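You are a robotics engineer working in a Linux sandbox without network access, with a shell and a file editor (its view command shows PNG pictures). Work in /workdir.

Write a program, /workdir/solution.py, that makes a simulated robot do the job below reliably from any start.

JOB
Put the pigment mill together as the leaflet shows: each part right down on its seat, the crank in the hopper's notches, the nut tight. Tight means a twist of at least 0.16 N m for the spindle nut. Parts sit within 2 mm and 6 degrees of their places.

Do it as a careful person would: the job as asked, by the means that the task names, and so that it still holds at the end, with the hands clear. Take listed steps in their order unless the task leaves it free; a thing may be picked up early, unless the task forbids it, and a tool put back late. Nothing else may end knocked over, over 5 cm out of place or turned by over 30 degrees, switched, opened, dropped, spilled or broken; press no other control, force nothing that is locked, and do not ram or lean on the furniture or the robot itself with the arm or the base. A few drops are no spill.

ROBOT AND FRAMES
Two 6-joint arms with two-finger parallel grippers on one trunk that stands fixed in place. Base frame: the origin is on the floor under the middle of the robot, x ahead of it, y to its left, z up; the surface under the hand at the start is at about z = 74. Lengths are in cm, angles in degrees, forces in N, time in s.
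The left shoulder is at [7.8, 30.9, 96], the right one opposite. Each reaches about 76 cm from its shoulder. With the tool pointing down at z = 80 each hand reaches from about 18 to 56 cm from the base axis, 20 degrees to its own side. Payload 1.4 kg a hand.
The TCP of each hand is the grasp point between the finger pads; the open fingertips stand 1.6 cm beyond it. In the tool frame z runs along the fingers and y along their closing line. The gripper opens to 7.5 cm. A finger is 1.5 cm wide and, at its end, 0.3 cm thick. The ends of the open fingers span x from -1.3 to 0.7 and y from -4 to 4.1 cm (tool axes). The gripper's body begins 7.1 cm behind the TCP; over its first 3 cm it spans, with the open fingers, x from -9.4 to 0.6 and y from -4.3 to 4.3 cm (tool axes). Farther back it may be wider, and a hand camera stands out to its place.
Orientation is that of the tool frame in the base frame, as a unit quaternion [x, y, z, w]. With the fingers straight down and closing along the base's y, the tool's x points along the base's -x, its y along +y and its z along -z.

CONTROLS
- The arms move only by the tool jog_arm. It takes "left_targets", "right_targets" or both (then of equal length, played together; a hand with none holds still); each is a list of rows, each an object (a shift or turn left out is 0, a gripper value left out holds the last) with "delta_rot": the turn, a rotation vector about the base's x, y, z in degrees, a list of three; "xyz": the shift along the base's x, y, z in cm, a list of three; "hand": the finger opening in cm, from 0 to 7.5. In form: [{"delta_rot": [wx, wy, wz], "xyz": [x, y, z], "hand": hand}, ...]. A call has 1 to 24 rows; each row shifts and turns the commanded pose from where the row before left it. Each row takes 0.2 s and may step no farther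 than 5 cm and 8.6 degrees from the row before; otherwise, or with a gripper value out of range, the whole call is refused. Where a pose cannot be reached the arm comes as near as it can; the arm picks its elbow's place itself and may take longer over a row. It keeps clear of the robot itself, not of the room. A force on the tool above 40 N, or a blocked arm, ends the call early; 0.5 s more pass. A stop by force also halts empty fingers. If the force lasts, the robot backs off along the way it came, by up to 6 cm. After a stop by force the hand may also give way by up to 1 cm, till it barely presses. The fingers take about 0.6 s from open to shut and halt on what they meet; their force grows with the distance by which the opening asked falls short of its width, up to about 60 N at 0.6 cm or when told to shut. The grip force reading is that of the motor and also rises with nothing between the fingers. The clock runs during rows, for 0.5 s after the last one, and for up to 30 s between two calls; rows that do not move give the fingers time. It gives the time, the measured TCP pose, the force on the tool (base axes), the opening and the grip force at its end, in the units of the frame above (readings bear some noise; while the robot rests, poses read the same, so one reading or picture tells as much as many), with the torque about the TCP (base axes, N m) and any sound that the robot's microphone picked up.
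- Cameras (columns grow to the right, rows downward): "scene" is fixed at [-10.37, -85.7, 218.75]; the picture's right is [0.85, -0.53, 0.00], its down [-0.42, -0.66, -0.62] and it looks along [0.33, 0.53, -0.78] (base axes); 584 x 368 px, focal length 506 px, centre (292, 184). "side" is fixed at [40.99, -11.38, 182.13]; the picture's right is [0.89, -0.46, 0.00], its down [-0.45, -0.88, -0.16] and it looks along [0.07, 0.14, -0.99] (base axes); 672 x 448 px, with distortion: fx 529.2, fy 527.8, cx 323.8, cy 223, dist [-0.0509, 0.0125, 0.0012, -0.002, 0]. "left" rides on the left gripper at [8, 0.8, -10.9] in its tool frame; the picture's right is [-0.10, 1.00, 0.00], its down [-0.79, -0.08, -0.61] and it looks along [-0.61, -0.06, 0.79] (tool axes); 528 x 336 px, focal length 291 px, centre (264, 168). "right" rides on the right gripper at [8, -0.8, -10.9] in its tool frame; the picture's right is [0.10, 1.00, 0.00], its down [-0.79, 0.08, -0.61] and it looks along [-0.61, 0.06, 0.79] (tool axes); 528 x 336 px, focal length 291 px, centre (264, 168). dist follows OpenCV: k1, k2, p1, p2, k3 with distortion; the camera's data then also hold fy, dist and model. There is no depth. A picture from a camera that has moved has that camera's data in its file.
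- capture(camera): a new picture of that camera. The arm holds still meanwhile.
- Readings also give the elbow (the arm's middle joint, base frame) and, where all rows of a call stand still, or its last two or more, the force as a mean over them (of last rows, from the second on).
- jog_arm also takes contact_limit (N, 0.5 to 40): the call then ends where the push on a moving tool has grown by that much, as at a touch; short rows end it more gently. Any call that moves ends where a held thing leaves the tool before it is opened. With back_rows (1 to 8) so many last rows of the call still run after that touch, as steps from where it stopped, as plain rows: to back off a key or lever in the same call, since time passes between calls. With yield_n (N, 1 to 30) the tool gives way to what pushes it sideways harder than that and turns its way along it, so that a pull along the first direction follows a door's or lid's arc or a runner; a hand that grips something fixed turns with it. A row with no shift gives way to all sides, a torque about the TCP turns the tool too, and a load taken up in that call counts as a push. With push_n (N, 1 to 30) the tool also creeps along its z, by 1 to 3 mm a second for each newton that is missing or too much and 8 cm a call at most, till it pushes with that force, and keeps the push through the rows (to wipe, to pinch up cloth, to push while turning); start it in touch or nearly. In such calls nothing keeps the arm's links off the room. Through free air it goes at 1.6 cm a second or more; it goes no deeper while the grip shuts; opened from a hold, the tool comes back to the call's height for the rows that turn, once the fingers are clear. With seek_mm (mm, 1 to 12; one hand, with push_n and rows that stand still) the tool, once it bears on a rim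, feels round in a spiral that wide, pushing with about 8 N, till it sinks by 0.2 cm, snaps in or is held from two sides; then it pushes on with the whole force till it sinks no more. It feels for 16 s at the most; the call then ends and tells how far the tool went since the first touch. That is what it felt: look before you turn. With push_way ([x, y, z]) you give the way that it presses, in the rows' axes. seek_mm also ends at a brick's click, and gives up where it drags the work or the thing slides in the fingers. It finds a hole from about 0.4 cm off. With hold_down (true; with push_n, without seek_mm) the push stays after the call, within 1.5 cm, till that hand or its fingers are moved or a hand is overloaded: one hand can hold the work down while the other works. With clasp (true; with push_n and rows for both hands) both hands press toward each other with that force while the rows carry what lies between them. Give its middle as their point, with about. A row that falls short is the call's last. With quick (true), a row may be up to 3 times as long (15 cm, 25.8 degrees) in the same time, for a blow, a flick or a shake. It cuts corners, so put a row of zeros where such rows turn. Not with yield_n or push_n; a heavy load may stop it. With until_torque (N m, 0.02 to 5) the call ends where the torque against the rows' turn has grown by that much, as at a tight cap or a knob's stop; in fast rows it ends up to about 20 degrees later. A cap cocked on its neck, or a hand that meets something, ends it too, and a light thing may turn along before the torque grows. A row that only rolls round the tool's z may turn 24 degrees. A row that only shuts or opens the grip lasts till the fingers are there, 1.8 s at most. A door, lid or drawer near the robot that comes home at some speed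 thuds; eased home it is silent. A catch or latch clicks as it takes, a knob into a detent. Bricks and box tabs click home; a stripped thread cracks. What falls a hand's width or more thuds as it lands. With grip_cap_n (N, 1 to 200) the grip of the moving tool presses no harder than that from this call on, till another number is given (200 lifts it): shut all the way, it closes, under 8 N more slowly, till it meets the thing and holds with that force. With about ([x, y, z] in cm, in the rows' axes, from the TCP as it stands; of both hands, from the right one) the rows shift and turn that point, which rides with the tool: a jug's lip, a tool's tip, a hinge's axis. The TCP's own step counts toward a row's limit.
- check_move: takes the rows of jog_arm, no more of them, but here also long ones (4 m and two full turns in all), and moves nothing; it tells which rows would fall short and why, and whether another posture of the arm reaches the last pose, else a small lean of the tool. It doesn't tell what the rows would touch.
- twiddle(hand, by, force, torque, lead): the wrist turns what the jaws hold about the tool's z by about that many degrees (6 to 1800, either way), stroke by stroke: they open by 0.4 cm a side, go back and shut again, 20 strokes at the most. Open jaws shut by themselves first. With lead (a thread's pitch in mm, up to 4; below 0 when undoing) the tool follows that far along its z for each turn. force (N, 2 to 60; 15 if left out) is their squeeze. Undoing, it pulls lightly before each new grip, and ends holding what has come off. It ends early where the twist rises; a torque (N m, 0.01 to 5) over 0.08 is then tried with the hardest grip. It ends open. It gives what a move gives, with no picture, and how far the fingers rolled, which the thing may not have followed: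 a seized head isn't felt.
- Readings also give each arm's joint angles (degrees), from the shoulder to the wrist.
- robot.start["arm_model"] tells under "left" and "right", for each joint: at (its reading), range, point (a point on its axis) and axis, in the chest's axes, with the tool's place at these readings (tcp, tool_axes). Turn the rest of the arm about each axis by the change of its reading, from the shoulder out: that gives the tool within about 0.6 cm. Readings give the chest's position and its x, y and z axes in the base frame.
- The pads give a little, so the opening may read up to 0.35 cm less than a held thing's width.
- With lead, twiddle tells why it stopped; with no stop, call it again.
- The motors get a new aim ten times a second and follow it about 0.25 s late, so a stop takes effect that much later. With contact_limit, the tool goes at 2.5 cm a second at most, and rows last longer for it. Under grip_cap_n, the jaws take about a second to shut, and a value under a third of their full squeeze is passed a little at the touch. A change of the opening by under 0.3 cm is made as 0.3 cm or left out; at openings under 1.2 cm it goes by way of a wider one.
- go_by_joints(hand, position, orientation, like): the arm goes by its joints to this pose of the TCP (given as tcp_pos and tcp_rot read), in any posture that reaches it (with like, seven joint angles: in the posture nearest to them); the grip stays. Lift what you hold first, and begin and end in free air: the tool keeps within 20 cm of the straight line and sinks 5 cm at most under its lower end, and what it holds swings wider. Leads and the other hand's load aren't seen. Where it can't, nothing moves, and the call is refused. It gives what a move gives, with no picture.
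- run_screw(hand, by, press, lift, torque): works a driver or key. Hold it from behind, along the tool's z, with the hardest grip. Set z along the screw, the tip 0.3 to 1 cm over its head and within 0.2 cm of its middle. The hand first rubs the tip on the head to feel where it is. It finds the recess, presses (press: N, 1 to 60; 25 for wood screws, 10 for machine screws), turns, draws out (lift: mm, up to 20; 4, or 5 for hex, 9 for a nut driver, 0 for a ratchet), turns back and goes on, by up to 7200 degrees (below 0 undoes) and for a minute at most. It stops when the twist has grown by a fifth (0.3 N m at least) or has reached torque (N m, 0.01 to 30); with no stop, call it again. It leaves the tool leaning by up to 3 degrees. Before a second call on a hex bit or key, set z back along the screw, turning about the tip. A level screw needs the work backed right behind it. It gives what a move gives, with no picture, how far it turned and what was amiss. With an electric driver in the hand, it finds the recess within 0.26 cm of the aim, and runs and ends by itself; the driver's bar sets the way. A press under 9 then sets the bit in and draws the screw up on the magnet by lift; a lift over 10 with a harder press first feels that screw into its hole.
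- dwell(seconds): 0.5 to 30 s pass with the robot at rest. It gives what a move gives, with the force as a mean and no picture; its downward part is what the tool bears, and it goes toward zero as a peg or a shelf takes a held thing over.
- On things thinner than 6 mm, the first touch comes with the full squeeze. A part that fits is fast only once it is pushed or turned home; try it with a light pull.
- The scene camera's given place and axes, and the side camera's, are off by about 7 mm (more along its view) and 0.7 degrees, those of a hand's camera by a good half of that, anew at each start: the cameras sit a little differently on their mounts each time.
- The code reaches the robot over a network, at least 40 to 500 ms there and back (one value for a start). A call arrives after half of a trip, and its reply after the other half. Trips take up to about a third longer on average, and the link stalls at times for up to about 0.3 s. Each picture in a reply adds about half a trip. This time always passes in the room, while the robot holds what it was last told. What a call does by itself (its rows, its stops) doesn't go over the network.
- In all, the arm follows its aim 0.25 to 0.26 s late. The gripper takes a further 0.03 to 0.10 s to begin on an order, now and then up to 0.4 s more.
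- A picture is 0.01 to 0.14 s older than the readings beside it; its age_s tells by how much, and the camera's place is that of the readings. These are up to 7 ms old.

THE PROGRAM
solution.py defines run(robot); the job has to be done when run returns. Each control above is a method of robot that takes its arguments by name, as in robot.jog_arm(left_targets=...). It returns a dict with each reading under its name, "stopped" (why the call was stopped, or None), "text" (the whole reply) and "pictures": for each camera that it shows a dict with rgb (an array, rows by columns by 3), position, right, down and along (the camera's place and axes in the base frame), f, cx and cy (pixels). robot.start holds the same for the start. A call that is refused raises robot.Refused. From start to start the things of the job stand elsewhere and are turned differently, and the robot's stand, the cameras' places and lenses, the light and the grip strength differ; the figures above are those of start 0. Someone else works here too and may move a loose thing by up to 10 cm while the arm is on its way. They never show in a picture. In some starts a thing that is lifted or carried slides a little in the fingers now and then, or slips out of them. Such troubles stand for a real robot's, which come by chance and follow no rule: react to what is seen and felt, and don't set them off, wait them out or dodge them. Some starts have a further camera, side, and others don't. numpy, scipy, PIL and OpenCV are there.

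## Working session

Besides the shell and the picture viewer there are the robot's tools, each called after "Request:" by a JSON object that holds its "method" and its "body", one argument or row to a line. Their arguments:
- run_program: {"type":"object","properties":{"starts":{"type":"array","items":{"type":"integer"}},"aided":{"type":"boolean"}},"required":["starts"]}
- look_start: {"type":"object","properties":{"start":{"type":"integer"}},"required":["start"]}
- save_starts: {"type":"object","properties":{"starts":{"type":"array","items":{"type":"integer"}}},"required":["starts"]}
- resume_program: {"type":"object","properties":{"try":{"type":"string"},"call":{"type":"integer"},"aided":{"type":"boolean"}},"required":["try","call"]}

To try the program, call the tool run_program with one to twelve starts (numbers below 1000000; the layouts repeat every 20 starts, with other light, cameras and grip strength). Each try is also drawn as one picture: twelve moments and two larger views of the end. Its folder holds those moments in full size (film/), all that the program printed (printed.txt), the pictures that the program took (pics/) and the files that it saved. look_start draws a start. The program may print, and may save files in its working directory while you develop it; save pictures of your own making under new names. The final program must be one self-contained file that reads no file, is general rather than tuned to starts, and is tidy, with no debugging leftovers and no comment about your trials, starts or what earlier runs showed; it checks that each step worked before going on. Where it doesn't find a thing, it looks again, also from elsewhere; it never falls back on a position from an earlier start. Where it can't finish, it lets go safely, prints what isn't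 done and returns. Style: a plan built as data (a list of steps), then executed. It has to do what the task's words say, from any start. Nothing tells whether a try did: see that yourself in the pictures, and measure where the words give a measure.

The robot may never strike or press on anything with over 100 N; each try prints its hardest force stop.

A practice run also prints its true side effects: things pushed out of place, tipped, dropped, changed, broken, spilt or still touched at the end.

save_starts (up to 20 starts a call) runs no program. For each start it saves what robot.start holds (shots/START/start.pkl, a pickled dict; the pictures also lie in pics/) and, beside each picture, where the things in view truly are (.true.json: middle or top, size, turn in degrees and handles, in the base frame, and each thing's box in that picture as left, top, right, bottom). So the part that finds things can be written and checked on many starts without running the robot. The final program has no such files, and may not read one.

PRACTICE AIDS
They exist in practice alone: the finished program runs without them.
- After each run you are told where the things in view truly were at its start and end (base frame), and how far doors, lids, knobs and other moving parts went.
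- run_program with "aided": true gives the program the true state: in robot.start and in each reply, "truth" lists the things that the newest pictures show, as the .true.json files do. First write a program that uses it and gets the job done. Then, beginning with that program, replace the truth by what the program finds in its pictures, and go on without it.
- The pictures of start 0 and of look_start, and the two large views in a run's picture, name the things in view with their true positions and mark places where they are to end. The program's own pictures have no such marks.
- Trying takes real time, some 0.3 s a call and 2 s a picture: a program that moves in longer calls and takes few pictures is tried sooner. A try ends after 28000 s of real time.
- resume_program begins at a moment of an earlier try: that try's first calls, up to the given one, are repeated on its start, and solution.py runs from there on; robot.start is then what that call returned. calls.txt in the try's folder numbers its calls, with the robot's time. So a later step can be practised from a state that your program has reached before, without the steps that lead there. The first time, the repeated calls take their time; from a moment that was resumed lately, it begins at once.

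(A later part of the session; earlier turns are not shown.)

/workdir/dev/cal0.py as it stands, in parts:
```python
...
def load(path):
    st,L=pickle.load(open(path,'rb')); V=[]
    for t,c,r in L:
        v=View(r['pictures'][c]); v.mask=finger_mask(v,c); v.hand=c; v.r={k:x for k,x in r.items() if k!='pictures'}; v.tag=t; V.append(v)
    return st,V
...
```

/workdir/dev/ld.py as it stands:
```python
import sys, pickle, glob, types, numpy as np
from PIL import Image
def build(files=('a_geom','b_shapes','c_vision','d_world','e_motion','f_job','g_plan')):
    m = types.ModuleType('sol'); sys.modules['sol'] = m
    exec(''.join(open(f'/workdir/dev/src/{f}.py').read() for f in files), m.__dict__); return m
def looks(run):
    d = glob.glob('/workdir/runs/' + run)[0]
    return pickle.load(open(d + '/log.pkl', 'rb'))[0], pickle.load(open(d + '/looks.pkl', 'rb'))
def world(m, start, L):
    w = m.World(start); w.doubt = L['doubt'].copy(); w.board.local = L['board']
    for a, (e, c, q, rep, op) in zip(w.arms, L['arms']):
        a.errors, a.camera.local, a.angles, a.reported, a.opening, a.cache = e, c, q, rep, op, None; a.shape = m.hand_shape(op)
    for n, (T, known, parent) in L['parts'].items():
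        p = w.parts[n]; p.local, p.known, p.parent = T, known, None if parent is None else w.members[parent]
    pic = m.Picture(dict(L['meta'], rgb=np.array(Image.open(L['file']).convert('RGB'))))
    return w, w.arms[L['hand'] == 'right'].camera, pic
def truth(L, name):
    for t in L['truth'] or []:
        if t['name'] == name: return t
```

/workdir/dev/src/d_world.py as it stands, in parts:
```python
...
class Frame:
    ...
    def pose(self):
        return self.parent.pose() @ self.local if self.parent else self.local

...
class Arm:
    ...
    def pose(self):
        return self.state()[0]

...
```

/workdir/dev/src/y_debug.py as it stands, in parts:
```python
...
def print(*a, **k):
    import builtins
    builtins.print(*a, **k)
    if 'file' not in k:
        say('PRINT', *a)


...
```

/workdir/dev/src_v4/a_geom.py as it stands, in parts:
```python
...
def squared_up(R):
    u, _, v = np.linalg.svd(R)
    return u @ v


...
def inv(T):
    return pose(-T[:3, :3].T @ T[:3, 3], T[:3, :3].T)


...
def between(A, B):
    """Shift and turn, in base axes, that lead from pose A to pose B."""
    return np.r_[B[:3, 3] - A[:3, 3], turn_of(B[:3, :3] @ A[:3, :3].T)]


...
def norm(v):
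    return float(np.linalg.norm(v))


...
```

Request:
{"method": "run_program", "body": {
  "starts": [22,40,41,42,43,44,45,46,47,48,49,50],
  "aided": true
}}

```text
start 22: the program ran to its end; ended at 839 s after 640 calls; force stops 0; side effects: none; picture: runs/017_start22/film.png
truly, at the start (base frame, cm): bedstone middle [52.0, 15.0, 76.3], turned -70.0 degrees; runner stone middle [52.0, -18.5, 76.8], turned -55.0 degrees; copper hopper middle [52.8, 25.5, 77.0], turned -30.0 degrees; crank middle [59.8, -29.0, 78.1], turned -90.0 degrees; spindle nut middle [51.4, -29.0, 76.0], turned -90.0 degrees
truly, at the end (base frame, cm): bedstone middle [54.6, -2.0, 80.9], turned -91.0 degrees; runner stone middle [54.6, -2.0, 83.4], turned -92.0 degrees; copper hopper middle [54.6, -2.0, 85.8], turned -90.0 degrees; crank middle [54.6, -2.5, 88.9], turned -89.0 degrees; spindle nut middle [54.5, -2.0, 88.5], turned -80.0 degrees; mill base middle [54.5, -2.0, 82.3], turned -91.0 degrees; kit board middle [57.8, -2.0, 75.0], turned -90.0 degrees
The mill is put together.

start 40: the program ran to its end; ended at 872 s after 618 calls; force stops 0; side effects: none; picture: runs/017_start40/film.png
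truly, at the start (base frame, cm): bedstone middle [52.0, 15.0, 76.3], turned -70.0 degrees; runner stone middle [52.0, -18.5, 76.8], turned -55.0 degrees; copper hopper middle [52.8, 25.5, 77.0], turned -30.0 degrees; crank middle [59.8, -29.0, 78.1], turned -90.0 degrees; spindle nut middle [51.4, -29.0, 76.0], turned -90.0 degrees
truly, at the end (base frame, cm): bedstone middle [54.5, -2.0, 80.9], turned -90.0 degrees; runner stone middle [54.6, -1.9, 83.4], turned -1.0 degrees; copper hopper middle [54.6, -1.9, 85.8], turned -91.0 degrees; crank middle [54.6, -2.4, 88.9], turned -90.0 degrees; spindle nut middle [54.5, -1.9, 88.5], turned -81.0 degrees; mill base middle [54.5, -1.9, 82.3], turned -91.0 degrees; kit board middle [57.8, -2.0, 75.0], turned -90.0 degrees
The mill is put together.

start 41: the program ran to its end; ended at 886 s after 609 calls; force stops 0; side effects: none; picture: runs/017_start41/film.png
truly, at the start (base frame, cm): bedstone middle [52.0, 15.0, 76.3], turned -70.0 degrees; runner stone middle [52.0, -18.5, 76.8], turned -55.0 degrees; copper hopper middle [52.8, 25.5, 77.0], turned -30.0 degrees; crank middle [59.8, -29.0, 78.1], turned -90.0 degrees; spindle nut middle [51.4, -29.0, 76.0], turned -90.0 degrees
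truly, at the end (base frame, cm): bedstone middle [54.6, -2.0, 80.9], turned -90.0 degrees; runner stone middle [54.5, -1.9, 83.4], turned -91.0 degrees; copper hopper middle [54.5, -1.9, 85.8], turned -91.0 degrees; crank middle [54.6, -2.4, 88.9], turned -90.0 degrees; spindle nut middle [54.5, -2.0, 88.5], turned -81.0 degrees; mill base middle [54.5, -2.0, 82.3], turned -91.0 degrees; kit board middle [57.8, -2.0, 75.0], turned -90.0 degrees
The mill is put together.

start 42: the program ran to its end; ended at 811 s after 586 calls; force stops 0; side effects: none; picture: runs/017_start42/film.png
truly, at the start (base frame, cm): bedstone middle [52.0, 15.0, 76.3], turned -70.0 degrees; runner stone middle [52.0, -18.5, 76.8], turned -55.0 degrees; copper hopper middle [52.8, 25.5, 77.0], turned -30.0 degrees; crank middle [59.8, -29.0, 78.1], turned -90.0 degrees; spindle nut middle [51.4, -29.0, 76.0], turned -90.0 degrees
truly, at the end (base frame, cm): bedstone middle [54.6, -2.0, 80.9], turned -90.0 degrees; runner stone middle [54.6, -1.9, 83.4], turned -90.0 degrees; copper hopper middle [54.6, -1.9, 85.8], turned -90.0 degrees; crank middle [54.6, -2.4, 88.9], turned -90.0 degrees; spindle nut middle [54.5, -1.9, 88.5], turned -79.0 degrees; mill base middle [54.5, -1.9, 82.3], turned -91.0 degrees; kit board middle [57.8, -2.0, 75.0], turned -90.0 degrees
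The mill is put together.

start 43: the program ran to its end; ended at 933 s after 632 calls; force stops 0; side effects: none; picture: runs/017_start43/film.png
truly, at the start (base frame, cm): bedstone middle [52.0, 15.0, 76.3], turned -70.0 degrees; runner stone middle [52.0, -18.5, 76.8], turned -55.0 degrees; copper hopper middle [52.8, 25.5, 77.0], turned -30.0 degrees; crank middle [59.8, -29.0, 78.1], turned -90.0 degrees; spindle nut middle [51.4, -29.0, 76.0], turned -90.0 degrees
truly, at the end (base frame, cm): bedstone middle [54.6, -2.0, 80.9], turned -91.0 degrees; runner stone middle [54.6, -2.0, 83.4], turned -90.0 degrees; copper hopper middle [54.5, -2.0, 85.8], turned -89.0 degrees; crank middle [54.5, -2.4, 88.9], turned -89.0 degrees; spindle nut middle [54.5, -2.0, 88.5], turned -81.0 degrees; mill base middle [54.5, -2.0, 82.3], turned -91.0 degrees; kit board middle [57.8, -2.0, 75.0], turned -90.0 degrees
The mill is put together.

start 44: the program ran to its end; ended at 922 s after 636 calls; force stops 0; side effects: none; picture: runs/017_start44/film.png
truly, at the start (base frame, cm): bedstone middle [52.0, 15.0, 76.3], turned -70.0 degrees; runner stone middle [52.0, -18.5, 76.8], turned -55.0 degrees; copper hopper middle [52.8, 25.5, 77.0], turned -30.0 degrees; crank middle [59.8, -29.0, 78.1], turned -90.0 degrees; spindle nut middle [51.4, -29.0, 76.0], turned -90.0 degrees
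truly, at the end (base frame, cm): bedstone middle [54.6, -2.0, 80.9], turned -91.0 degrees; runner stone middle [54.5, -2.0, 83.4], turned -94.0 degrees; copper hopper middle [54.5, -2.0, 85.8], turned -91.0 degrees; crank middle [54.5, -2.4, 88.9], turned -89.0 degrees; spindle nut middle [54.5, -2.0, 88.5], turned -80.0 degrees; mill base middle [54.5, -2.0, 82.3], turned -91.0 degrees; kit board middle [57.8, -2.0, 75.0], turned -90.0 degrees
The mill is put together.

start 45: the program ran to its end; ended at 856 s after 714 calls; force stops 0; side effects: none; picture: runs/017_start45/film.png
truly, at the start (base frame, cm): bedstone middle [52.0, 15.0, 76.3], turned -70.0 degrees; runner stone middle [52.0, -18.5, 76.8], turned -55.0 degrees; copper hopper middle [52.8, 25.5, 77.0], turned -30.0 degrees; crank middle [59.8, -29.0, 78.1], turned -90.0 degrees; spindle nut middle [51.4, -29.0, 76.0], turned -90.0 degrees
truly, at the end (base frame, cm): bedstone middle [54.5, -2.0, 80.9], turned -90.0 degrees; runner stone middle [54.5, -2.0, 83.4], turned -90.0 degrees; copper hopper middle [54.5, -2.1, 85.8], turned -90.0 degrees; crank middle [54.4, -2.5, 88.9], turned -90.0 degrees; spindle nut middle [54.4, -2.0, 88.5], turned -80.0 degrees; mill base middle [54.4, -2.0, 82.3], turned -91.0 degrees; kit board middle [57.8, -2.0, 75.0], turned -90.0 degrees
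Trouble with the bedstone: the left hand cannot reach [53.2 -2.7 89.7].
The mill is put together.

start 46: the program ran to its end; ended at 751 s after 607 calls; force stops 0; side effects: none; picture: runs/017_start46/film.png
truly, at the start (base frame, cm): bedstone middle [52.0, 15.0, 76.3], turned -70.0 degrees; runner stone middle [52.0, -18.5, 76.8], turned -55.0 degrees; copper hopper middle [52.8, 25.5, 77.0], turned -30.0 degrees; crank middle [59.8, -29.0, 78.1], turned -90.0 degrees; spindle nut middle [51.4, -29.0, 76.0], turned -90.0 degrees
truly, at the end (base frame, cm): bedstone middle [54.3, -2.0, 80.9], turned -93.0 degrees; runner stone middle [54.4, -2.0, 83.4], turned -94.0 degrees; copper hopper middle [54.3, -2.1, 85.8], turned -95.0 degrees; crank middle [54.3, -2.5, 88.9], turned -94.0 degrees; spindle nut middle [54.3, -2.0, 88.5], turned -82.0 degrees; mill base middle [54.3, -2.0, 82.3], turned -92.0 degrees; kit board middle [57.8, -2.0, 75.0], turned -90.0 degrees
The mill is put together.

start 47: the program ran to its end; ended at 935 s after 651 calls; force stops 0; side effects: none; picture: runs/017_start47/film.png
truly, at the start (base frame, cm): bedstone middle [52.0, 15.0, 76.3], turned -70.0 degrees; runner stone middle [52.0, -18.5, 76.8], turned -55.0 degrees; copper hopper middle [52.8, 25.5, 77.0], turned -30.0 degrees; crank middle [59.8, -29.0, 78.1], turned -90.0 degrees; spindle nut middle [51.4, -29.0, 76.0], turned -90.0 degrees
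truly, at the end (base frame, cm): bedstone middle [54.6, -1.9, 80.9], turned -91.0 degrees; runner stone middle [54.6, -2.0, 83.4], turned -90.0 degrees; copper hopper middle [54.6, -2.0, 85.8], turned -91.0 degrees; crank middle [54.6, -2.4, 88.9], turned -89.0 degrees; spindle nut middle [54.5, -1.9, 88.5], turned -80.0 degrees; mill base middle [54.5, -1.9, 82.3], turned -91.0 degrees; kit board middle [57.8, -2.0, 75.0], turned -90.0 degrees
Trouble with the copper hopper: the left hand was stopped: stopped in row 7 (left hand): the held thing left the tool; the commanded pose is now the measured one.
The mill is put together.

start 48: the program ran to its end; ended at 793 s after 610 calls; force stops 0; side effects: none; picture: runs/017_start48/film.png
truly, at the start (base frame, cm): bedstone middle [52.0, 15.0, 76.3], turned -70.0 degrees; runner stone middle [52.0, -18.5, 76.8], turned -55.0 degrees; copper hopper middle [52.8, 25.5, 77.0], turned -30.0 degrees; crank middle [59.8, -29.0, 78.1], turned -90.0 degrees; spindle nut middle [51.4, -29.0, 76.0], turned -90.0 degrees; mill base middle [54.4, -2.0, 82.3], turned -90.0 degrees; kit board middle [57.8, -2.0, 75.0], turned -90.0 degrees
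truly, at the end (base frame, cm): bedstone middle [54.5, -2.0, 80.9], turned -90.0 degrees; runner stone middle [54.6, -2.0, 83.4], turned -89.0 degrees; copper hopper middle [54.6, -2.0, 85.8], turned -89.0 degrees; crank middle [54.6, -2.4, 88.9], turned -88.0 degrees; spindle nut middle [54.5, -1.9, 88.5], turned -81.0 degrees; mill base middle [54.5, -1.9, 82.3], turned -91.0 degrees; kit board middle [57.8, -2.0, 75.0], turned -90.0 degrees
The mill is put together.

start 49: the program ran to its end; ended at 868 s after 678 calls; force stops 0; side effects: none; picture: runs/017_start49/film.png
truly, at the start (base frame, cm): bedstone middle [52.0, 15.0, 76.3], turned -70.0 degrees; runner stone middle [52.0, -18.5, 76.8], turned -55.0 degrees; copper hopper middle [52.8, 25.5, 77.0], turned -30.0 degrees; crank middle [59.8, -29.0, 78.1], turned -90.0 degrees; spindle nut middle [51.4, -29.0, 76.0], turned -90.0 degrees
truly, at the end (base frame, cm): bedstone middle [54.5, -1.9, 80.9], turned -90.0 degrees; runner stone middle [54.5, -1.9, 83.4], turned -91.0 degrees; copper hopper middle [54.5, -2.0, 85.8], turned -90.0 degrees; crank middle [54.4, -2.5, 88.9], turned -90.0 degrees; spindle nut middle [54.5, -1.9, 88.5], turned -81.0 degrees; mill base middle [54.5, -1.9, 82.3], turned -91.0 degrees; kit board middle [57.8, -2.0, 75.0], turned -90.0 degrees
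Trouble with the copper hopper: the left hand was stopped: stopped in row 8 (left hand): the held thing left the tool; the commanded pose is now the measured one.
Trouble with the copper hopper: the left hand was stopped: stopped in row 3 (left hand): the held thing left the tool; the commanded pose is now the measured one.
The mill is put together.

start 50: the program ran to its end; ended at 805 s after 654 calls; force stops 0; side effects: none; picture: runs/017_start50/film.png
truly, at the start (base frame, cm): bedstone middle [52.0, 15.0, 76.3], turned -70.0 degrees; runner stone middle [52.0, -18.5, 76.8], turned -55.0 degrees; copper hopper middle [52.8, 25.5, 77.0], turned -30.0 degrees; crank middle [59.8, -29.0, 78.1], turned -90.0 degrees; spindle nut middle [51.4, -29.0, 76.0], turned -90.0 degrees
truly, at the end (base frame, cm): bedstone middle [54.6, -2.0, 80.9], turned -90.0 degrees; runner stone middle [54.6, -2.0, 83.4], turned -91.0 degrees; copper hopper middle [54.6, -2.0, 85.8], turned -90.0 degrees; crank middle [54.6, -2.4, 88.9], turned -91.0 degrees; spindle nut middle [54.5, -1.9, 88.6], turned -75.0 degrees; mill base middle [54.5, -1.9, 82.3], turned -91.0 degrees; kit board middle [57.8, -2.0, 75.0], turned -90.0 degrees
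Trouble with the runner stone: the right hand was stopped: stopped in row 5 (right hand): the held thing left the tool; the commanded pose is now the measured one.
The mill is put together.
```

```bash
cd /workdir/runs; wc -l ../solution.py; grep -n "PLAN beds\|bedstone rel\|sink\|PRINT" 017_start45/dbg.txt | head -24 | cut -c1-200; echo; sed -n '/SAVED 5/,$p' 017_start46/dbg.txt | cut -c1-220 | head -60
```

```text
1700 ../solution.py
4:[   4   15.1] PLAN bedstone left [-52.66  40.    25.76] TRUE [52.0, 15.0, 76.3] yaw -70.0 tilt 0 foot 75.3
12:[  29   47.9]    bedstone rel [-0.3  -0.13 15.63] yaw 87.2 (mill -1.1) tilt [ 0.17 -0.11] TRUE [54.1, -2.0, 91.7] yaw 0.0 tilt 0 foot 90.7 F [-4.2  3.1 -1.8] w 5.47
15:[  41   56.9]    bedstone rel [ 0.27  0.08 14.58] yaw 89.7 (mill -0.4) tilt [ 0.12 -0.77] TRUE [54.6, -2.0, 90.8] yaw 2.0 tilt 1 foot 89.7 F [-3.6  2.9 -2.4] w 5.47
16:[  45   60.8]     sink 13.04 behind 0.0 [-0.04 -0.06] [ 6.1 -4.9 -1.1]
19:[  47   60.8]    bedstone rel [ 0.02  0.04 12.67] yaw 89.2 (mill 0.1) tilt [0.69 0.89] TRUE [54.4, -2.0, 88.9] yaw 2.0 tilt 1 foot 87.8 F [ 6.1 -4.9 -1.1] w 5.47
20:[  49   63.8]     sink 11.13 behind 1.51 [-0.02 -0.01] [ 4.1 -3.4 -1.6]
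23:[  51   63.8]    bedstone rel [-0.    0.01 11.04] yaw 89.3 (mill 0.2) tilt [0.09 1.41] TRUE [54.4, -2.1, 87.3] yaw 2.0 tilt 1 foot 86.3 F [ 4.1 -3.4 -1.6] w 5.47
24:[  58   71.3]     sink 11.91 behind 0.94 [ 0.35 -0.3 ] [ 6.4 -5.3 -1. ]
27:[  60   71.3]    bedstone rel [ 0.49 -0.27 11.78] yaw 90.8 (mill 0.1) tilt [-0.78 -1.71] TRUE [54.8, -2.3, 88.1] yaw 2.0 tilt 2 foot 86.9 F [ 6.4 -5.3 -1. ] w 5.47
28:[  65   76.8]     sink 11.35 behind 1.6 [-0.45  0.31] [ 7.3 -5.9  0.1]
31:[  67   76.8]    bedstone rel [-0.43  0.27 11.3 ] yaw 90.3 (mill 0.1) tilt [0.66 0.99] TRUE [54.0, -1.8, 87.6] yaw 2.0 tilt 1 foot 86.5 F [ 7.3 -5.9  0.1] w 5.47
32:[  72   82.6]     sink 11.73 behind 1.38 [-0.45  0.42] [ 4.7 -5.7 -0.2]
35:[  74   82.6]    bedstone rel [-0.46  0.47 11.63] yaw 94.1 (mill 0.1) tilt [1.23 1.43] TRUE [53.9, -1.6, 87.9] yaw 5.0 tilt 1 foot 86.8 F [ 4.7 -5.7 -0.2] w 5.47
36:[  80   90.2]     sink 11.24 behind 1.55 [ 0.37 -0.34] [-1.5 -0.1  1.5]
39:[  82   90.2]    bedstone rel [ 0.46 -0.42 11.24] yaw 86.0 (mill 0.1) tilt [-1.17 -1.37] TRUE [54.8, -2.5, 87.5] yaw -3.0 tilt 2 foot 86.4 F [-1.5 -0.1  1.5] w 5.46
40:[  83   92.4] PRINT Trouble with the bedstone: the left hand cannot reach [53.2 -2.7 89.7].
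41:[  96  108.2]     sink -0.37 behind 0.33 [-2.52 16.83] [-3.   1.3 10.5]
43:[ 101  114.8] PLAN bedstone left [-15.34  40.   -20.62] TRUE [52.0, 14.9, 76.3] yaw -70.0 tilt 0 foot 75.3
51:[ 123  137.6]    bedstone rel [-0.51 -0.09 16.06] yaw 0.2 (mill 0.2) tilt [-0.01  0.34] TRUE [54.0, -1.8, 92.2] yaw -89.0 tilt 0 foot 91.2 F [-4.7  3.1 -3.2] w 5.45
54:[ 132  144.1]    bedstone rel [ 0.35  0.36 14.42] yaw 0.5 (mill 0.0) tilt [ 0.07 -0.36] TRUE [54.7, -1.6, 90.7] yaw -89.0 tilt 1 foot 89.6 F [ 0.  -0.6 -3.1] w 5.45
57:[ 136  146.6]    bedstone rel [ 0.03  0.07 14.55] yaw 0.3 (mill -0.1) tilt [0.05 0.05] TRUE [54.4, -1.9, 90.8] yaw -89.0 tilt 0 foot 89.8 F [ 4.5 -3.4 -0.9] w 5.45
58:[ 141  151.5]     sink 13.16 behind 0.0 [-0.05 -0.  ] [-0.1  1.1  1.5]
61:[ 143  151.5]    bedstone rel [ 0.   -0.03 13.26] yaw -0.2 (mill -0.1) tilt [ 0.09 -0.26] TRUE [54.4, -2.0, 89.5] yaw -90.0 tilt 0 foot 88.5 F [-0.1  1.1  1.5] w 5.45
62:[ 148  157.9]     sink 5.97 behind 0.0 [-0.38  0.1 ] [-0.4 -0.6  0.7]

[ 524  637.9] SAVED 5
[ 526  640.9] 115 left watch mill 0.55 beds 0.50 runn 0.56 copp 0.56 cran 0.60 spin 0.35
[ 527  640.9] 116 left straighten_crank mill 0.19/0.57 beds 0.49 Y:runn -93 runn 0.58 copp 0.60 cran 0.63 spin 0.41
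[ 529  645.8] 117 right watch mill 0.68 beds 0.55 runn 0.67 copp 0.67 cran 0.73 spin 0.59
[ 530  645.8] 118 right straighten_crank mill 0.15/0.67 beds 0.50 Y:runn -93 runn 0.66 copp 0.68 cran 0.74 spin 0.58
[ 530  645.8] SAVED 6
[ 536  655.0] 119 right reach_in mill 0.68 runn 0.66 copp 0.65 cran 0.70 spin 0.64
[ 546  664.5] 120 right regrip_nut mill 0.61 Y:runn -93 runn 0.59 copp 0.54 cran 0.54 spin 0.59
[ 551  675.9]     swing hd -9.7 z 12.602 F [-4.8 -5.2  0.8] T [0.13 0.03 0.06] w 3.07 18.6 {'cran': -93.0, 'spin': 96.0, 'mill': -90.0}
[ 554  679.8] 121 right regrip_nut mill 0.58 Y:runn -93 runn 0.58 copp 0.52 cran 0.52 spin 0.57
[ 559  690.9]     swing hd -9.3 z 12.585 F [-6.2 -4.5 -0.4] T [-0.03  0.05  0.09] w 3.14 16.2 {'cran': -93.0, 'spin': 24.0, 'mill': -90.0}
[ 562  694.9] 122 right regrip_nut mill 0.56 Y:runn -93 runn 0.56 copp 0.50 cran 0.53 spin 0.52
[ 567  706.1]     swing hd -9.0 z 12.573 F [-4.4 -3.8 -0.1] T [-0.01 -0.07  0.08] w 3.07 18.4 {'cran': -92.0, 'spin': -51.0, 'mill': -90.0}
[ 570  710.1] 123 right regrip_nut mill 0.56 Y:runn -93 runn 0.56 copp 0.50 cran 0.55 spin 0.56
[ 575  719.5]    STOPPED stopped in row 11 (right hand): the torque grew by the amount asked; the commanded pose is
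[ 575  719.5]     swing hd 34.6 z 12.563 F [-4.7 -2.5  0.2] T [ 0.05 -0.11 -0.29] w 3.07 17.3 {'cran': -92.0, 'spin': -69.0, 'mill': -90.0}
[ 578  721.9] 124 right regrip_nut mill 0.58 Y:runn -92 runn 0.57 copp 0.53 cran 0.57 spin 0.62
[ 583  727.8]     swing hd 46.9 z 12.543 F [ 6.4  2.5 -0.7] T [0.   0.11 0.2 ] w 3.1 25.9 {'cran': -92.0, 'spin': -69.0, 'mill': -90.0}
[ 584  728.6]     swing hd 45.6 z 12.543 F [ 6.9  1.8 -0.6] T [0.01 0.1  0.21] w 3.1 24.9 {'cran': -92.0, 'spin': -69.0, 'mill': -90.0}
[ 585  729.3]     swing hd 44.1 z 12.543 F [6.  1.5 0.1] T [-0.01  0.11  0.18] w 3.1 25.8 {'cran': -92.0, 'spin': -69.0, 'mill': -90.0}
[ 586  730.6]     swing hd 42.1 z 12.543 F [ 6.   4.  -0.1] T [0.02 0.06 0.13] w 3.1 28.8 {'cran': -92.0, 'spin': -69.0, 'mill': -90.0}
[ 587  731.4]     swing hd 40.4 z 12.543 F [ 5.5  2.9 -0.4] T [-0.05  0.12  0.12] w 3.07 28.1 {'cran': -92.0, 'spin': -69.0, 'mill': -90.0}
[ 588  732.1]     swing hd 38.5 z 12.543 F [ 5.6  1.7 -0.5] T [-0.01  0.05  0.1 ] w 3.07 27.1 {'cran': -92.0, 'spin': -69.0, 'mill': -90.0}
[ 589  732.9]     swing hd 36.6 z 12.543 F [7.2 2.3 0.3] T [0.03 0.13 0.17] w 3.04 26.8 {'cran': -92.0, 'spin': -69.0, 'mill': -90.0}
[ 590  733.7]     swing hd 35.2 z 12.543 F [6.2 0.5 0.4] T [0.12 0.15 0.27] w 3.04 26.4 {'cran': -92.0, 'spin': -70.0, 'mill': -90.0}
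[ 591  734.4]     swing hd 33.5 z 12.543 F [ 7.2  0.1 -1.1] T [0.16 0.24 0.35] w 3.04 26.1 {'cran': -92.0, 'spin': -71.0, 'mill': -90.0}
[ 592  735.2]     swing hd 31.8 z 12.543 F [ 6.1  0.2 -0.8] T [0.15 0.21 0.33] w 3.04 26.2 {'cran': -92.0, 'spin': -73.0, 'mill': -90.0}
[ 593  736.0]     swing hd 30.4 z 12.543 F [6.3 1.  0.7] T [0.19 0.18 0.32] w 3.04 26.4 {'cran': -92.0, 'spin': -74.0, 'mill': -90.0}
[ 594  736.7]     swing hd 29.1 z 12.543 F [ 2.2 -1.1 -0.8] T [0.06 0.11 0.34] w 3.04 25.8 {'cran': -92.0, 'spin': -75.0, 'mill': -90.0}
[ 595  737.5]     swing hd 27.7 z 12.543 F [-2.4 -3.7  0.6] T [ 0.22 -0.01  0.36] w 3.04 26.6 {'cran': -92.0, 'spin': -76.0, 'mill': -91.0}
[ 596  738.3]     swing hd 25.9 z 12.543 F [ 1.1 -1.8 -0.4] T [0.23 0.11 0.37] w 3.04 26.5 {'cran': -92.0, 'spin': -78.0, 'mill': -91.0}
[ 597  739.0]     swing hd 24.0 z 12.543 F [-2.4 -5.8  0.6] T [0.34 0.1  0.35] w 3.04 26.7 {'cran': -93.0, 'spin': -80.0, 'mill': -91.0}
[ 598  739.8]     swing hd 22.4 z 12.543 F [-3.8 -4.9 -0.1] T [0.3  0.03 0.36] w 3.04 25.8 {'cran': -93.0, 'spin': -81.0, 'mill': -91.0}
[ 599  740.6]     swing hd 21.1 z 12.543 F [-3.7 -5.4 -0.4] T [0.28 0.12 0.49] w 3.04 26.5 {'cran': -93.0, 'spin': -82.0, 'mill': -92.0}
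[ 600  741.3]     swing hd 21.3 z 12.543 F [ 3.8  2.4 -0.4] T [0.03 0.1  0.  ] w 3.04 26.4 {'cran': -94.0, 'spin': -82.0, 'mill': -92.0}
[ 600  741.3] SNUG True idle 0.08
[ 602  744.2] SAVED 7
[ 603  744.2] 125 left inspect mill 0.56 beds 0.67 runn 0.50 copp 0.51 cran 0.54 spin 0.29!
[ 604  744.2] 126 right inspect mill 0.61 runn 0.60 copp 0.59 cran 0.69 spin 0.61
[ 604  744.2] SAVED 8
[ 604  744.2] PRINT The mill is put together.
```

```bash
cd /workdir/runs; for s in 50 22; do echo == $s; sed -n '/SAVED 6/,$p' 017_start$s/dbg.txt | grep "swing\|SNUG" | cut -c1-200 | tail -24; done
```

```text
== 50
[ 625  777.3]     swing hd 43.7 z 12.538 F [1.6 0.8 5.4] T [-0.1   0.01  0.04] w 3.04 27.9 {'cran': -91.0, 'spin': -67.0, 'mill': -90.0}
[ 626  778.1]     swing hd 41.9 z 12.538 F [2.8 0.6 3.6] T [-0.04  0.04  0.16] w 3.04 27.1 {'cran': -91.0, 'spin': -67.0, 'mill': -90.0}
[ 627  778.8]     swing hd 40.2 z 12.538 F [2.8 1.  4. ] T [-0.01  0.09  0.23] w 3.01 26.9 {'cran': -91.0, 'spin': -67.0, 'mill': -90.0}
[ 628  779.7]     swing hd 38.6 z 12.538 F [2.7 0.5 5. ] T [-0.05  0.11  0.23] w 3.01 26.8 {'cran': -91.0, 'spin': -67.0, 'mill': -90.0}
[ 629  780.5]     swing hd 37.3 z 12.538 F [ 0.6 -0.8  6.6] T [-0.07  0.1   0.2 ] w 3.01 26.6 {'cran': -91.0, 'spin': -67.0, 'mill': -90.0}
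[ 630  781.2]     swing hd 35.5 z 12.538 F [-4.9 -3.7  4.6] T [-0.07  0.06  0.27] w 3.01 26.4 {'cran': -91.0, 'spin': -68.0, 'mill': -90.0}
[ 631  782.0]     swing hd 33.7 z 12.538 F [-0.5 -1.8  2.7] T [0.03 0.12 0.31] w 3.01 26.3 {'cran': -91.0, 'spin': -70.0, 'mill': -90.0}
[ 632  782.8]     swing hd 32.1 z 12.538 F [1.1 0.1 5.3] T [-0.08  0.13  0.3 ] w 3.01 26.8 {'cran': -91.0, 'spin': -71.0, 'mill': -90.0}
[ 633  783.6]     swing hd 30.2 z 12.538 F [-4.8 -3.9 -0.5] T [0.1  0.11 0.33] w 3.01 26.8 {'cran': -91.0, 'spin': -72.0, 'mill': -90.0}
[ 634  784.4]     swing hd 28.6 z 12.538 F [-3.8 -4.   0.1] T [0.06 0.1  0.35] w 3.01 26.5 {'cran': -91.0, 'spin': -74.0, 'mill': -90.0}
[ 635  785.1]     swing hd 27.0 z 12.538 F [-7.4 -4.1  1.3] T [0.08 0.01 0.34] w 3.01 27.1 {'cran': -91.0, 'spin': -75.0, 'mill': -90.0}
[ 636  785.9]     swing hd 25.4 z 12.538 F [-5.6 -4.   0.9] T [ 0.05 -0.01  0.32] w 3.04 27.1 {'cran': -91.0, 'spin': -75.0, 'mill': -91.0}
[ 637  786.7]     swing hd 23.6 z 12.538 F [-6.5 -4.1  1.5] T [ 0.1  -0.05  0.27] w 3.01 26.8 {'cran': -91.0, 'spin': -75.0, 'mill': -91.0}
[ 638  787.5]     swing hd 21.6 z 12.538 F [-6.3 -4.  -0.4] T [0.07 0.04 0.25] w 3.01 26.8 {'cran': -91.0, 'spin': -75.0, 'mill': -91.0}
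[ 639  788.2]     swing hd 19.7 z 12.538 F [-5.9 -4.3 -0.2] T [ 0.07 -0.02  0.19] w 3.01 26.8 {'cran': -91.0, 'spin': -75.0, 'mill': -91.0}
[ 640  789.4]     swing hd 16.0 z 12.538 F [-0.8 -0.7  2.7] T [ 0.02 -0.03  0.06] w 1.25 0.5 {'cran': -91.0, 'spin': -75.0, 'mill': -91.0}
[ 641  790.2]     swing hd 14.8 z 12.538 F [-5.4 -3.7 -0.6] T [ 0.03 -0.05  0.02] w 0.0 40.7 {'cran': -91.0, 'spin': -75.0, 'mill': -91.0}
[ 642  791.0]     swing hd 13.2 z 12.538 F [-4.3 -2.9 -0.4] T [ 0.06 -0.07  0.08] w 0.0 39.8 {'cran': -91.0, 'spin': -75.0, 'mill': -91.0}
[ 643  791.8]     swing hd 11.9 z 12.538 F [-4.9 -3.8 -0.7] T [ 0.02 -0.04  0.09] w 0.0 40.1 {'cran': -91.0, 'spin': -75.0, 'mill': -91.0}
[ 644  792.5]     swing hd 10.3 z 12.538 F [-4.4 -3.6  0.1] T [ 0.05 -0.03  0.06] w 0.0 39.6 {'cran': -91.0, 'spin': -75.0, 'mill': -91.0}
[ 645  793.3]     swing hd 8.6 z 12.538 F [-4.  -3.2 -0.8] T [ 0.03 -0.02  0.08] w 0.0 39.7 {'cran': -91.0, 'spin': -75.0, 'mill': -91.0}
[ 646  794.1]     swing hd 6.9 z 12.538 F [-4.3 -4.7  0.7] T [ 0.   -0.08  0.08] w 0.0 40.7 {'cran': -91.0, 'spin': -75.0, 'mill': -91.0}
[ 647  795.1]     swing hd 7.5 z 12.538 F [2.8 2.2 1.5] T [-0.04 -0.02 -0.05] w 0.0 39.9 {'cran': -91.0, 'spin': -75.0, 'mill': -91.0}
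[ 647  795.1] SNUG True idle 0.09
== 22
[ 583  752.3]     swing hd -8.1 z 12.619 F [-6.  -5.5  0.1] T [-0.07  0.01  0.09] w 3.13 18.6 {'cran': -89.0, 'spin': 117.0, 'mill': -90.0}
[ 591  767.9]     swing hd -8.1 z 12.607 F [-6.2 -4.4 -0.2] T [0.05 0.03 0.06] w 3.07 19.3 {'cran': -89.0, 'spin': 42.0, 'mill': -90.0}
[ 599  784.8]     swing hd -8.6 z 12.589 F [-4.4 -5.2  0.5] T [0.02 0.07 0.1 ] w 3.04 16.8 {'cran': -89.0, 'spin': -25.0, 'mill': -90.0}
[ 607  801.3]     swing hd 6.2 z 12.567 F [3.4 3.6 3.7] T [ 0.02  0.13 -0.02] w 3.07 18.1 {'cran': -89.0, 'spin': -69.0, 'mill': -90.0}
[ 615  811.2]     swing hd 48.1 z 12.547 F [3.2 1.5 4.5] T [-0.05  0.06  0.14] w 3.1 27.7 {'cran': -89.0, 'spin': -69.0, 'mill': -90.0}
[ 616  812.3]     swing hd 46.7 z 12.547 F [4.5 1.9 2.7] T [-0.07  0.02  0.16] w 3.1 27.7 {'cran': -89.0, 'spin': -69.0, 'mill': -90.0}
[ 617  813.2]     swing hd 45.1 z 12.547 F [3.3 2.5 3.2] T [-0.03  0.03  0.13] w 3.07 27.0 {'cran': -89.0, 'spin': -69.0, 'mill': -90.0}
[ 618  814.2]     swing hd 42.9 z 12.547 F [1.3 1.5 2.4] T [-0.05  0.04  0.06] w 3.07 26.2 {'cran': -89.0, 'spin': -69.0, 'mill': -90.0}
[ 619  815.6]     swing hd 40.8 z 12.547 F [1.7 1.2 4.3] T [-0.12 -0.01 -0.03] w 3.04 29.5 {'cran': -89.0, 'spin': -69.0, 'mill': -90.0}
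[ 620  816.5]     swing hd 39.1 z 12.547 F [3.7 2.1 3.3] T [-0.05  0.08  0.17] w 3.01 28.0 {'cran': -89.0, 'spin': -69.0, 'mill': -90.0}
[ 621  817.4]     swing hd 37.9 z 12.547 F [ 1.1 -0.1  2.3] T [-0.01  0.12  0.25] w 3.01 27.1 {'cran': -89.0, 'spin': -69.0, 'mill': -90.0}
[ 622  818.3]     swing hd 36.5 z 12.547 F [3.  1.3 4. ] T [-0.08  0.09  0.25] w 3.01 27.5 {'cran': -89.0, 'spin': -69.0, 'mill': -90.0}
[ 623  819.3]     swing hd 35.0 z 12.547 F [-2.3 -1.8  1.4] T [0.03 0.02 0.27] w 3.01 27.0 {'cran': -89.0, 'spin': -69.0, 'mill': -90.0}
[ 624  820.2]     swing hd 33.6 z 12.547 F [3.3 1.1 2.7] T [-0.02  0.1   0.3 ] w 3.01 27.5 {'cran': -89.0, 'spin': -70.0, 'mill': -90.0}
[ 625  821.0]     swing hd 32.0 z 12.547 F [ 1.  -0.3  1.4] T [0.   0.05 0.33] w 3.01 27.7 {'cran': -89.0, 'spin': -71.0, 'mill': -90.0}
[ 626  821.9]     swing hd 30.6 z 12.547 F [3.3 1.  4.6] T [-0.03  0.15  0.34] w 3.01 27.8 {'cran': -89.0, 'spin': -72.0, 'mill': -90.0}
[ 627  822.7]     swing hd 29.1 z 12.547 F [ 0.8 -1.3  0.1] T [0.15 0.07 0.36] w 3.01 28.2 {'cran': -89.0, 'spin': -73.0, 'mill': -90.0}
[ 628  823.6]     swing hd 27.4 z 12.547 F [-4.6 -4.2  0. ] T [0.1  0.01 0.33] w 3.01 28.0 {'cran': -89.0, 'spin': -75.0, 'mill': -90.0}
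[ 629  824.5]     swing hd 25.8 z 12.547 F [-4.1 -3.6 -0.5] T [ 0.11 -0.03  0.37] w 3.01 28.4 {'cran': -89.0, 'spin': -76.0, 'mill': -91.0}
[ 630  825.3]     swing hd 24.2 z 12.547 F [-5.5 -3.5  2.1] T [ 0.12 -0.01  0.37] w 3.01 27.8 {'cran': -89.0, 'spin': -78.0, 'mill': -91.0}
[ 631  826.2]     swing hd 22.8 z 12.547 F [-6.6 -5.2  1.2] T [0.08 0.   0.34] w 3.04 28.6 {'cran': -89.0, 'spin': -79.0, 'mill': -91.0}
[ 632  827.2]     swing hd 21.1 z 12.547 F [-5.1 -5.2  1.4] T [0.14 0.05 0.41] w 3.04 28.2 {'cran': -89.0, 'spin': -80.0, 'mill': -91.0}
[ 633  828.1]     swing hd 20.9 z 12.547 F [3.  1.8 4. ] T [-0.02  0.14 -0.01] w 3.04 28.0 {'cran': -89.0, 'spin': -80.0, 'mill': -91.0}
[ 633  828.1] SNUG True idle 0.08499999999999999
```

```bash
cd /workdir/dev; cat > c1.py <<'E'
from ld import *
import collections
m=build(); np.set_printoptions(suppress=True, precision=2, linewidth=220)
from scipy.spatial.transform import Rotation as Ro
allv=[]
for d in sorted(glob.glob('/workdir/runs/017_*')):
    st,L=pickle.load(open(d+'/log.pkl','rb')); last=st; M={}
    def tcp(r,h): return m.pose(r[h+'_tcp_pos'],Ro.from_quat(r[h+'_tcp_rot']).as_matrix())
    def lens(v): return m.pose(v['position'],m.squared_up(np.array([v['right'],v['down'],v['along']]).T))
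    for h in('left','right'): M[h]=m.inv(tcp(st,h))@lens(st['pictures'][h])
    e=[]
    for i,(n,kw,r) in enumerate(L):
        if n=='capture':
            h=kw['camera']; x=m.between(tcp(last,h)@M[h],lens(r['pictures'][h])); e.append((m.norm(x[:3]),m.norm(x[3:]),i+1))
        else: last=r
    e=np.array(e); print(d[-8:],len(e),np.percentile(e[:,0],[50,90,99,100]),np.percentile(e[:,1],[50,90,99,100]),e[e[:,0]>.1,2])
print([k for k in L[-12][2]] if L[-12][0]=='capture' else [list(x[2]) for x in L if x[0]=='capture'][0])
st,L=pickle.load(open('/workdir/runs/017_start45/log.pkl','rb'))
for i in (47,48,56,57): print(i+1,L[i][1],L[i][2]['text'][:700],'\n')
E
python3 c1.py; cd ../runs; grep -ho "[a-z_]* mill 0\.[0-3][0-9]/0\.[0-9]*" 017*/dbg.txt | cut -d' ' -f1 | sort | uniq -c;  grep -ho "[a-z_]* mill 0\.[0-9]*" 017*/dbg.txt | cut -d' ' -f1 | sort | uniq -c
```

```text
_start22 133 [0.09 0.19 0.26 0.26] [0.19 1.04 1.23 1.5 ] [  6.  10.  25.  28.  70.  74.  85.  90.  93.  99. 110. 126. 141. 145. 149. 162. 165. 222. 226. 246. 275. 281. 295. 298. 346. 355. 364. 373. 382. 392. 401. 409. 417. 425. 433. 441. 449. 457. 465. 473. 480. 488. 504.
 513. 521. 529. 537. 545. 553. 562. 563. 565. 566. 578. 586. 594. 602. 610.]
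_start40 133 [0.1  0.17 0.32 0.41] [0.21 1.2  1.36 1.37] [  6.  10.  28.  31.  32.  51.  58.  72.  85.  93.  98. 104. 112. 124. 130. 136. 142. 156. 160. 173. 176. 192. 197. 208. 216. 224. 236. 277. 280. 321. 330. 339. 348. 357. 366. 375. 391. 397. 405. 413. 421. 429. 437.
 445. 453. 461. 469. 477. 485. 493. 501. 509. 517. 526. 535. 536. 538. 539. 544. 558. 567. 575. 583. 591.]
_start41 133 [0.07 0.15 0.24 0.3 ] [0.17 1.27 1.46 1.47] [  2.   6.  10.  22.  30.  33.  74.  79.  93.  96. 143. 147. 151. 162. 165. 202. 206. 224. 227. 247. 266. 272. 286. 289. 352. 396. 418. 442. 456. 537. 553. 606.]
_start42 125 [0.08 0.17 0.27 0.33] [0.26 1.23 1.44 1.48] [  6.  10.  18.  22.  25.  65.  73.  77.  93. 126. 130. 146. 205. 208. 245. 251. 264. 267. 293. 302. 311. 320. 329. 338. 347. 355. 363. 371. 379. 393. 401. 409. 417. 425. 433. 441. 449. 457. 465. 473. 481. 489. 497.
 506. 507. 509. 510. 517. 534. 542. 550. 558. 583.]
_start43 136 [0.08 0.23 0.3  0.32] [0.28 1.29 1.47 1.52] [  6.  10.  15.  31.  34.  82.  86.  92.  95. 100. 108. 114. 149. 153. 157. 167. 170. 219. 239. 242. 254. 276. 287. 293. 298. 305. 342. 351. 360. 369. 378. 387. 396. 404. 412. 420. 428. 437. 445. 453. 461. 469. 477.
 485. 493. 499. 507. 515. 523. 531. 539. 547. 555. 564. 565. 567. 568. 572. 580. 588. 596. 604. 629.]
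_start44 139 [0.08 0.18 0.22 0.24] [0.23 1.23 1.38 1.46] [  6.  10.  23.  77.  85.  90. 104. 107. 151. 155. 167. 170. 183. 198. 236. 270. 276. 285. 289. 292. 333. 341. 350. 359. 368. 377. 386. 395. 403. 419. 427. 443. 451. 457. 465. 473. 481. 497. 505. 513. 521. 530. 538.
 547. 548. 550. 551. 564. 565. 577. 585. 593. 609. 633.]
_start45 158 [0.07 0.12 0.17 0.27] [0.22 0.61 1.12 1.39] [ 10. 106. 132. 136. 160. 165. 180. 189. 249. 261. 267. 271. 281. 286. 374. 377. 415. 424. 431. 440. 471. 479. 487. 495. 517. 525. 533. 565. 573. 581. 587. 595. 603. 611. 620. 621. 627. 640. 645. 653. 661. 677. 711.]
_start46 127 [0.08 0.11 0.17 0.2 ] [0.18 0.52 0.77 1.19] [  6.  10.  73. 131. 135. 200. 275. 312. 321. 329. 338. 381. 397. 445. 493. 509. 527. 529. 530. 554. 562. 570. 578.]
_start47 139 [0.08 0.17 0.27 0.29] [0.26 1.06 1.23 1.41] [  6.  10.  24.  88. 145. 149. 161. 167. 169. 171. 173. 175. 181. 201. 246. 263. 315. 321. 336. 339. 362. 370. 379. 388. 397. 406. 424. 432. 447. 462. 470. 478. 486. 494. 502. 510. 518. 526. 534. 542. 550. 558. 566.
 575. 576. 578. 579. 593. 601. 609. 617. 625. 648.]
_start48 127 [0.1  0.17 0.24 0.39] [0.19 0.83 1.17 1.24] [  2.   6.  10.  15.  25.  28.  51.  70.  75.  79.  83.  90.  95.  98. 137. 146. 151. 156. 196. 200. 217. 220. 266. 271. 279. 282. 319. 328. 337. 346. 355. 364. 373. 381. 389. 397. 405. 413. 428. 434. 442. 450. 459.
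 467. 476. 484. 492. 500. 509. 517. 525. 534. 535. 537. 538. 548. 556. 564. 572. 580. 607.]
_start49 145 [0.08 0.13 0.17 0.32] [0.2  0.6  0.87 1.24] [  4.  10.  26.  36.  89.  99. 108. 168. 173. 174. 195. 197. 202. 331. 334. 374. 392. 401. 410. 426. 434. 442. 458. 466. 474. 482. 490. 514. 522. 546. 555. 563. 571. 581. 601. 602. 616. 625. 633. 649. 675.]
_start50 135 [0.06 0.12 0.17 0.23] [0.14 0.71 0.92 0.94] [  6.  10. 100. 106. 111. 170. 188. 240. 317. 334. 365. 383. 401. 410. 426. 434. 521. 529. 570. 571. 578. 584. 609.]
['stopped', 'text', 'taken', 'truth', 'pictures']
48 {'left_targets': [{'xyz': [-0.07205394038018653, 0.061742941311457855, -0.7791500594873497], 'delta_rot': [0.26016386570385613, 0.30364376942204213, 0.0003585009664079165]}, {'xyz': [0.01307980021957178, -0.011204748683219634, -0.49983999887162156], 'delta_rot': [-0.00012704898510717343, -0.0002015468156232927, -0.00011782023400198839]}, {'xyz': [0.013143514101663811, -0.011262582606249794, -0.49979742331065324], 'delta_rot': [-7.404558446395252e-05, -0.00011699212203104675, -6.876653289557719e-05]}]} time_s: 62.8
left_tcp_pos: [53.45, -3.01, 89.03]
left_tcp_rot: [-0.118, 0.934, 0.038, 0.335]
left_wrist_force: [6.5, -6.8, 0.1]
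left_wrist_torque: [0.06, 0.0, 0.04]
left_grip_width: 5.47
left_finger_force: 59.9
left_joint angles: [40.6, 60.3, 0.0, 38.2, 55.8, 121.0, 47.8]
left_elbow: [24.88, 13.8, 109.11]
right_tcp_pos: [47.65, -13.33, 93.45]
right_tcp_rot: [-0.461, 0.823, 0.144, 0.3]
right_wrist_force: [0.5, -0.5, 0.0]
right_wrist_torque: [-0.03, 0.04, -0.04]
right_grip_width: 7.5
right_finger_force: 0.1
right_joint angles: [16.5, 18.7, 0.0, 97.8, 31.3, 67.2, -35.3]
right_elbow: [16.0, -26.99, 121.01]
left joints allow a turn about the tool's z of: [0.0, -70.0]
chest position: [0.02, -0.01, 

49 {'left_targets': [{'xyz': [0.1616415963800364, -0.13857491154348622, -0.19255425133154347], 'delta_rot': [-0.5222078444531376, -0.6091274246984804, 0.00010064784833631797]}, {'xyz': [0.013067079409367466, -0.01120020908939523, -0.49749775930557405], 'delta_rot': [-0.0015242783530867634, -0.0017873723287004804, -2.1492298669055657e-05]}, {'xyz': [0.012883082070757723, -0.01104285237479985, -0.49965465803303744], 'delta_rot': [-5.996139946714441e-05, -7.674121642829696e-05, -1.6025312953389423e-05]}]} time_s: 63.8
left_tcp_pos: [53.53, -3.09, 89.08]
left_tcp_rot: [-0.119, 0.933, 0.036, 0.337]
left_wrist_force: [4.1, -3.4, -1.6]
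left_wrist_torque: [0.03, 0.01, -0.01]
left_grip_width: 5.47
left_finger_force: 59.7
left_joint angles: [40.6, 60.3, 0.0, 38.3, 55.5, 121.0, 47.8]
left_elbow: [24.88, 13.8, 109.11]
left hand out of reach, approached as far as the arm can: row 2 (row 2: the arm would meet the other arm; short by 0.5 cm and 0.0 degrees)
right_tcp_pos: [47.65, -13.33, 93.45]
right_tcp_rot: [-0.461, 0.823, 0.144, 0.299]
right_wrist_force: [0.6, 0.0, -0.1]
right_wrist_torque: [-0.05, 0.01, -0.04]
right_grip_width: 7.5
right_finger_force: 0.1
right_joint angles: [16.5, 18.7, 0.0, 97.8, 3 

57 {'left_targets': [{'xyz': [0.004936718229274106, -0.00444589099138426, -0.2497657451627049], 'delta_rot': [0.0022951283218190796, 0.0038783766912348543, 0.002312541250277093]}]} time_s: 70.6
left_tcp_pos: [53.86, -3.32, 89.85]
left_tcp_rot: [-0.131, 0.924, 0.028, 0.358]
left_wrist_force: [6.8, -5.9, 0.0]
left_wrist_torque: [0.0, 0.03, 0.0]
left_grip_width: 5.47
left_finger_force: 60.1
left_joint angles: [40.9, 57.9, 0.0, 42.3, 51.5, 122.5, 48.6]
left_elbow: [24.41, 14.08, 109.99]
right_tcp_pos: [47.66, -13.33, 93.46]
right_tcp_rot: [-0.461, 0.823, 0.143, 0.299]
right_wrist_force: [0.3, 0.6, 0.4]
right_wrist_torque: [-0.05, 0.02, -0.08]
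right_grip_width: 7.5
right_finger_force: 0.0
right_joint angles: [16.5, 18.7, 0.0, 97.8, 31.3, 67.1, -35.3]
right_elbow: [16.0, -26.99, 121.01]
left joints allow a turn about the tool's z of: [0.0, -70.0]
chest position: [0.02, -0.01 

58 {'left_targets': [{'xyz': [0.004936685087770343, -0.004445775430582444, -0.24976576349911284], 'delta_rot': [0.0022962818262333255, 0.0038786056851423767, 0.0023112361769137175]}]} time_s: 71.3
left_tcp_pos: [53.86, -3.32, 89.85]
left_tcp_rot: [-0.131, 0.924, 0.028, 0.358]
left_wrist_force: [6.4, -5.3, -1.0]
left_wrist_torque: [0.03, 0.08, 0.01]
left_grip_width: 5.47
left_finger_force: 60.1
left_joint angles: [40.9, 57.8, 0.0, 42.3, 51.5, 122.5, 48.6]
left_elbow: [24.41, 14.09, 110.08]
right_tcp_pos: [47.66, -13.33, 93.46]
right_tcp_rot: [-0.461, 0.823, 0.143, 0.299]
right_wrist_force: [0.9, 0.5, 0.7]
right_wrist_torque: [-0.04, 0.02, -0.05]
right_grip_width: 7.5
right_finger_force: 0.1
right_joint angles: [16.5, 18.7, 0.0, 97.8, 31.3, 67.1, -35.3]
right_elbow: [16.0, -26.99, 121.01]
left joints allow a turn about the tool's z of: [0.0, -70.0]
chest position: [0.02, -0 

     12 straighten_crank
     14 
    121 approach
     38 carry
    784 confirm
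     24 find
     24 inspect
     15 reach_in
    372 regrip_nut
     30 straighten_crank
     88 watch
```

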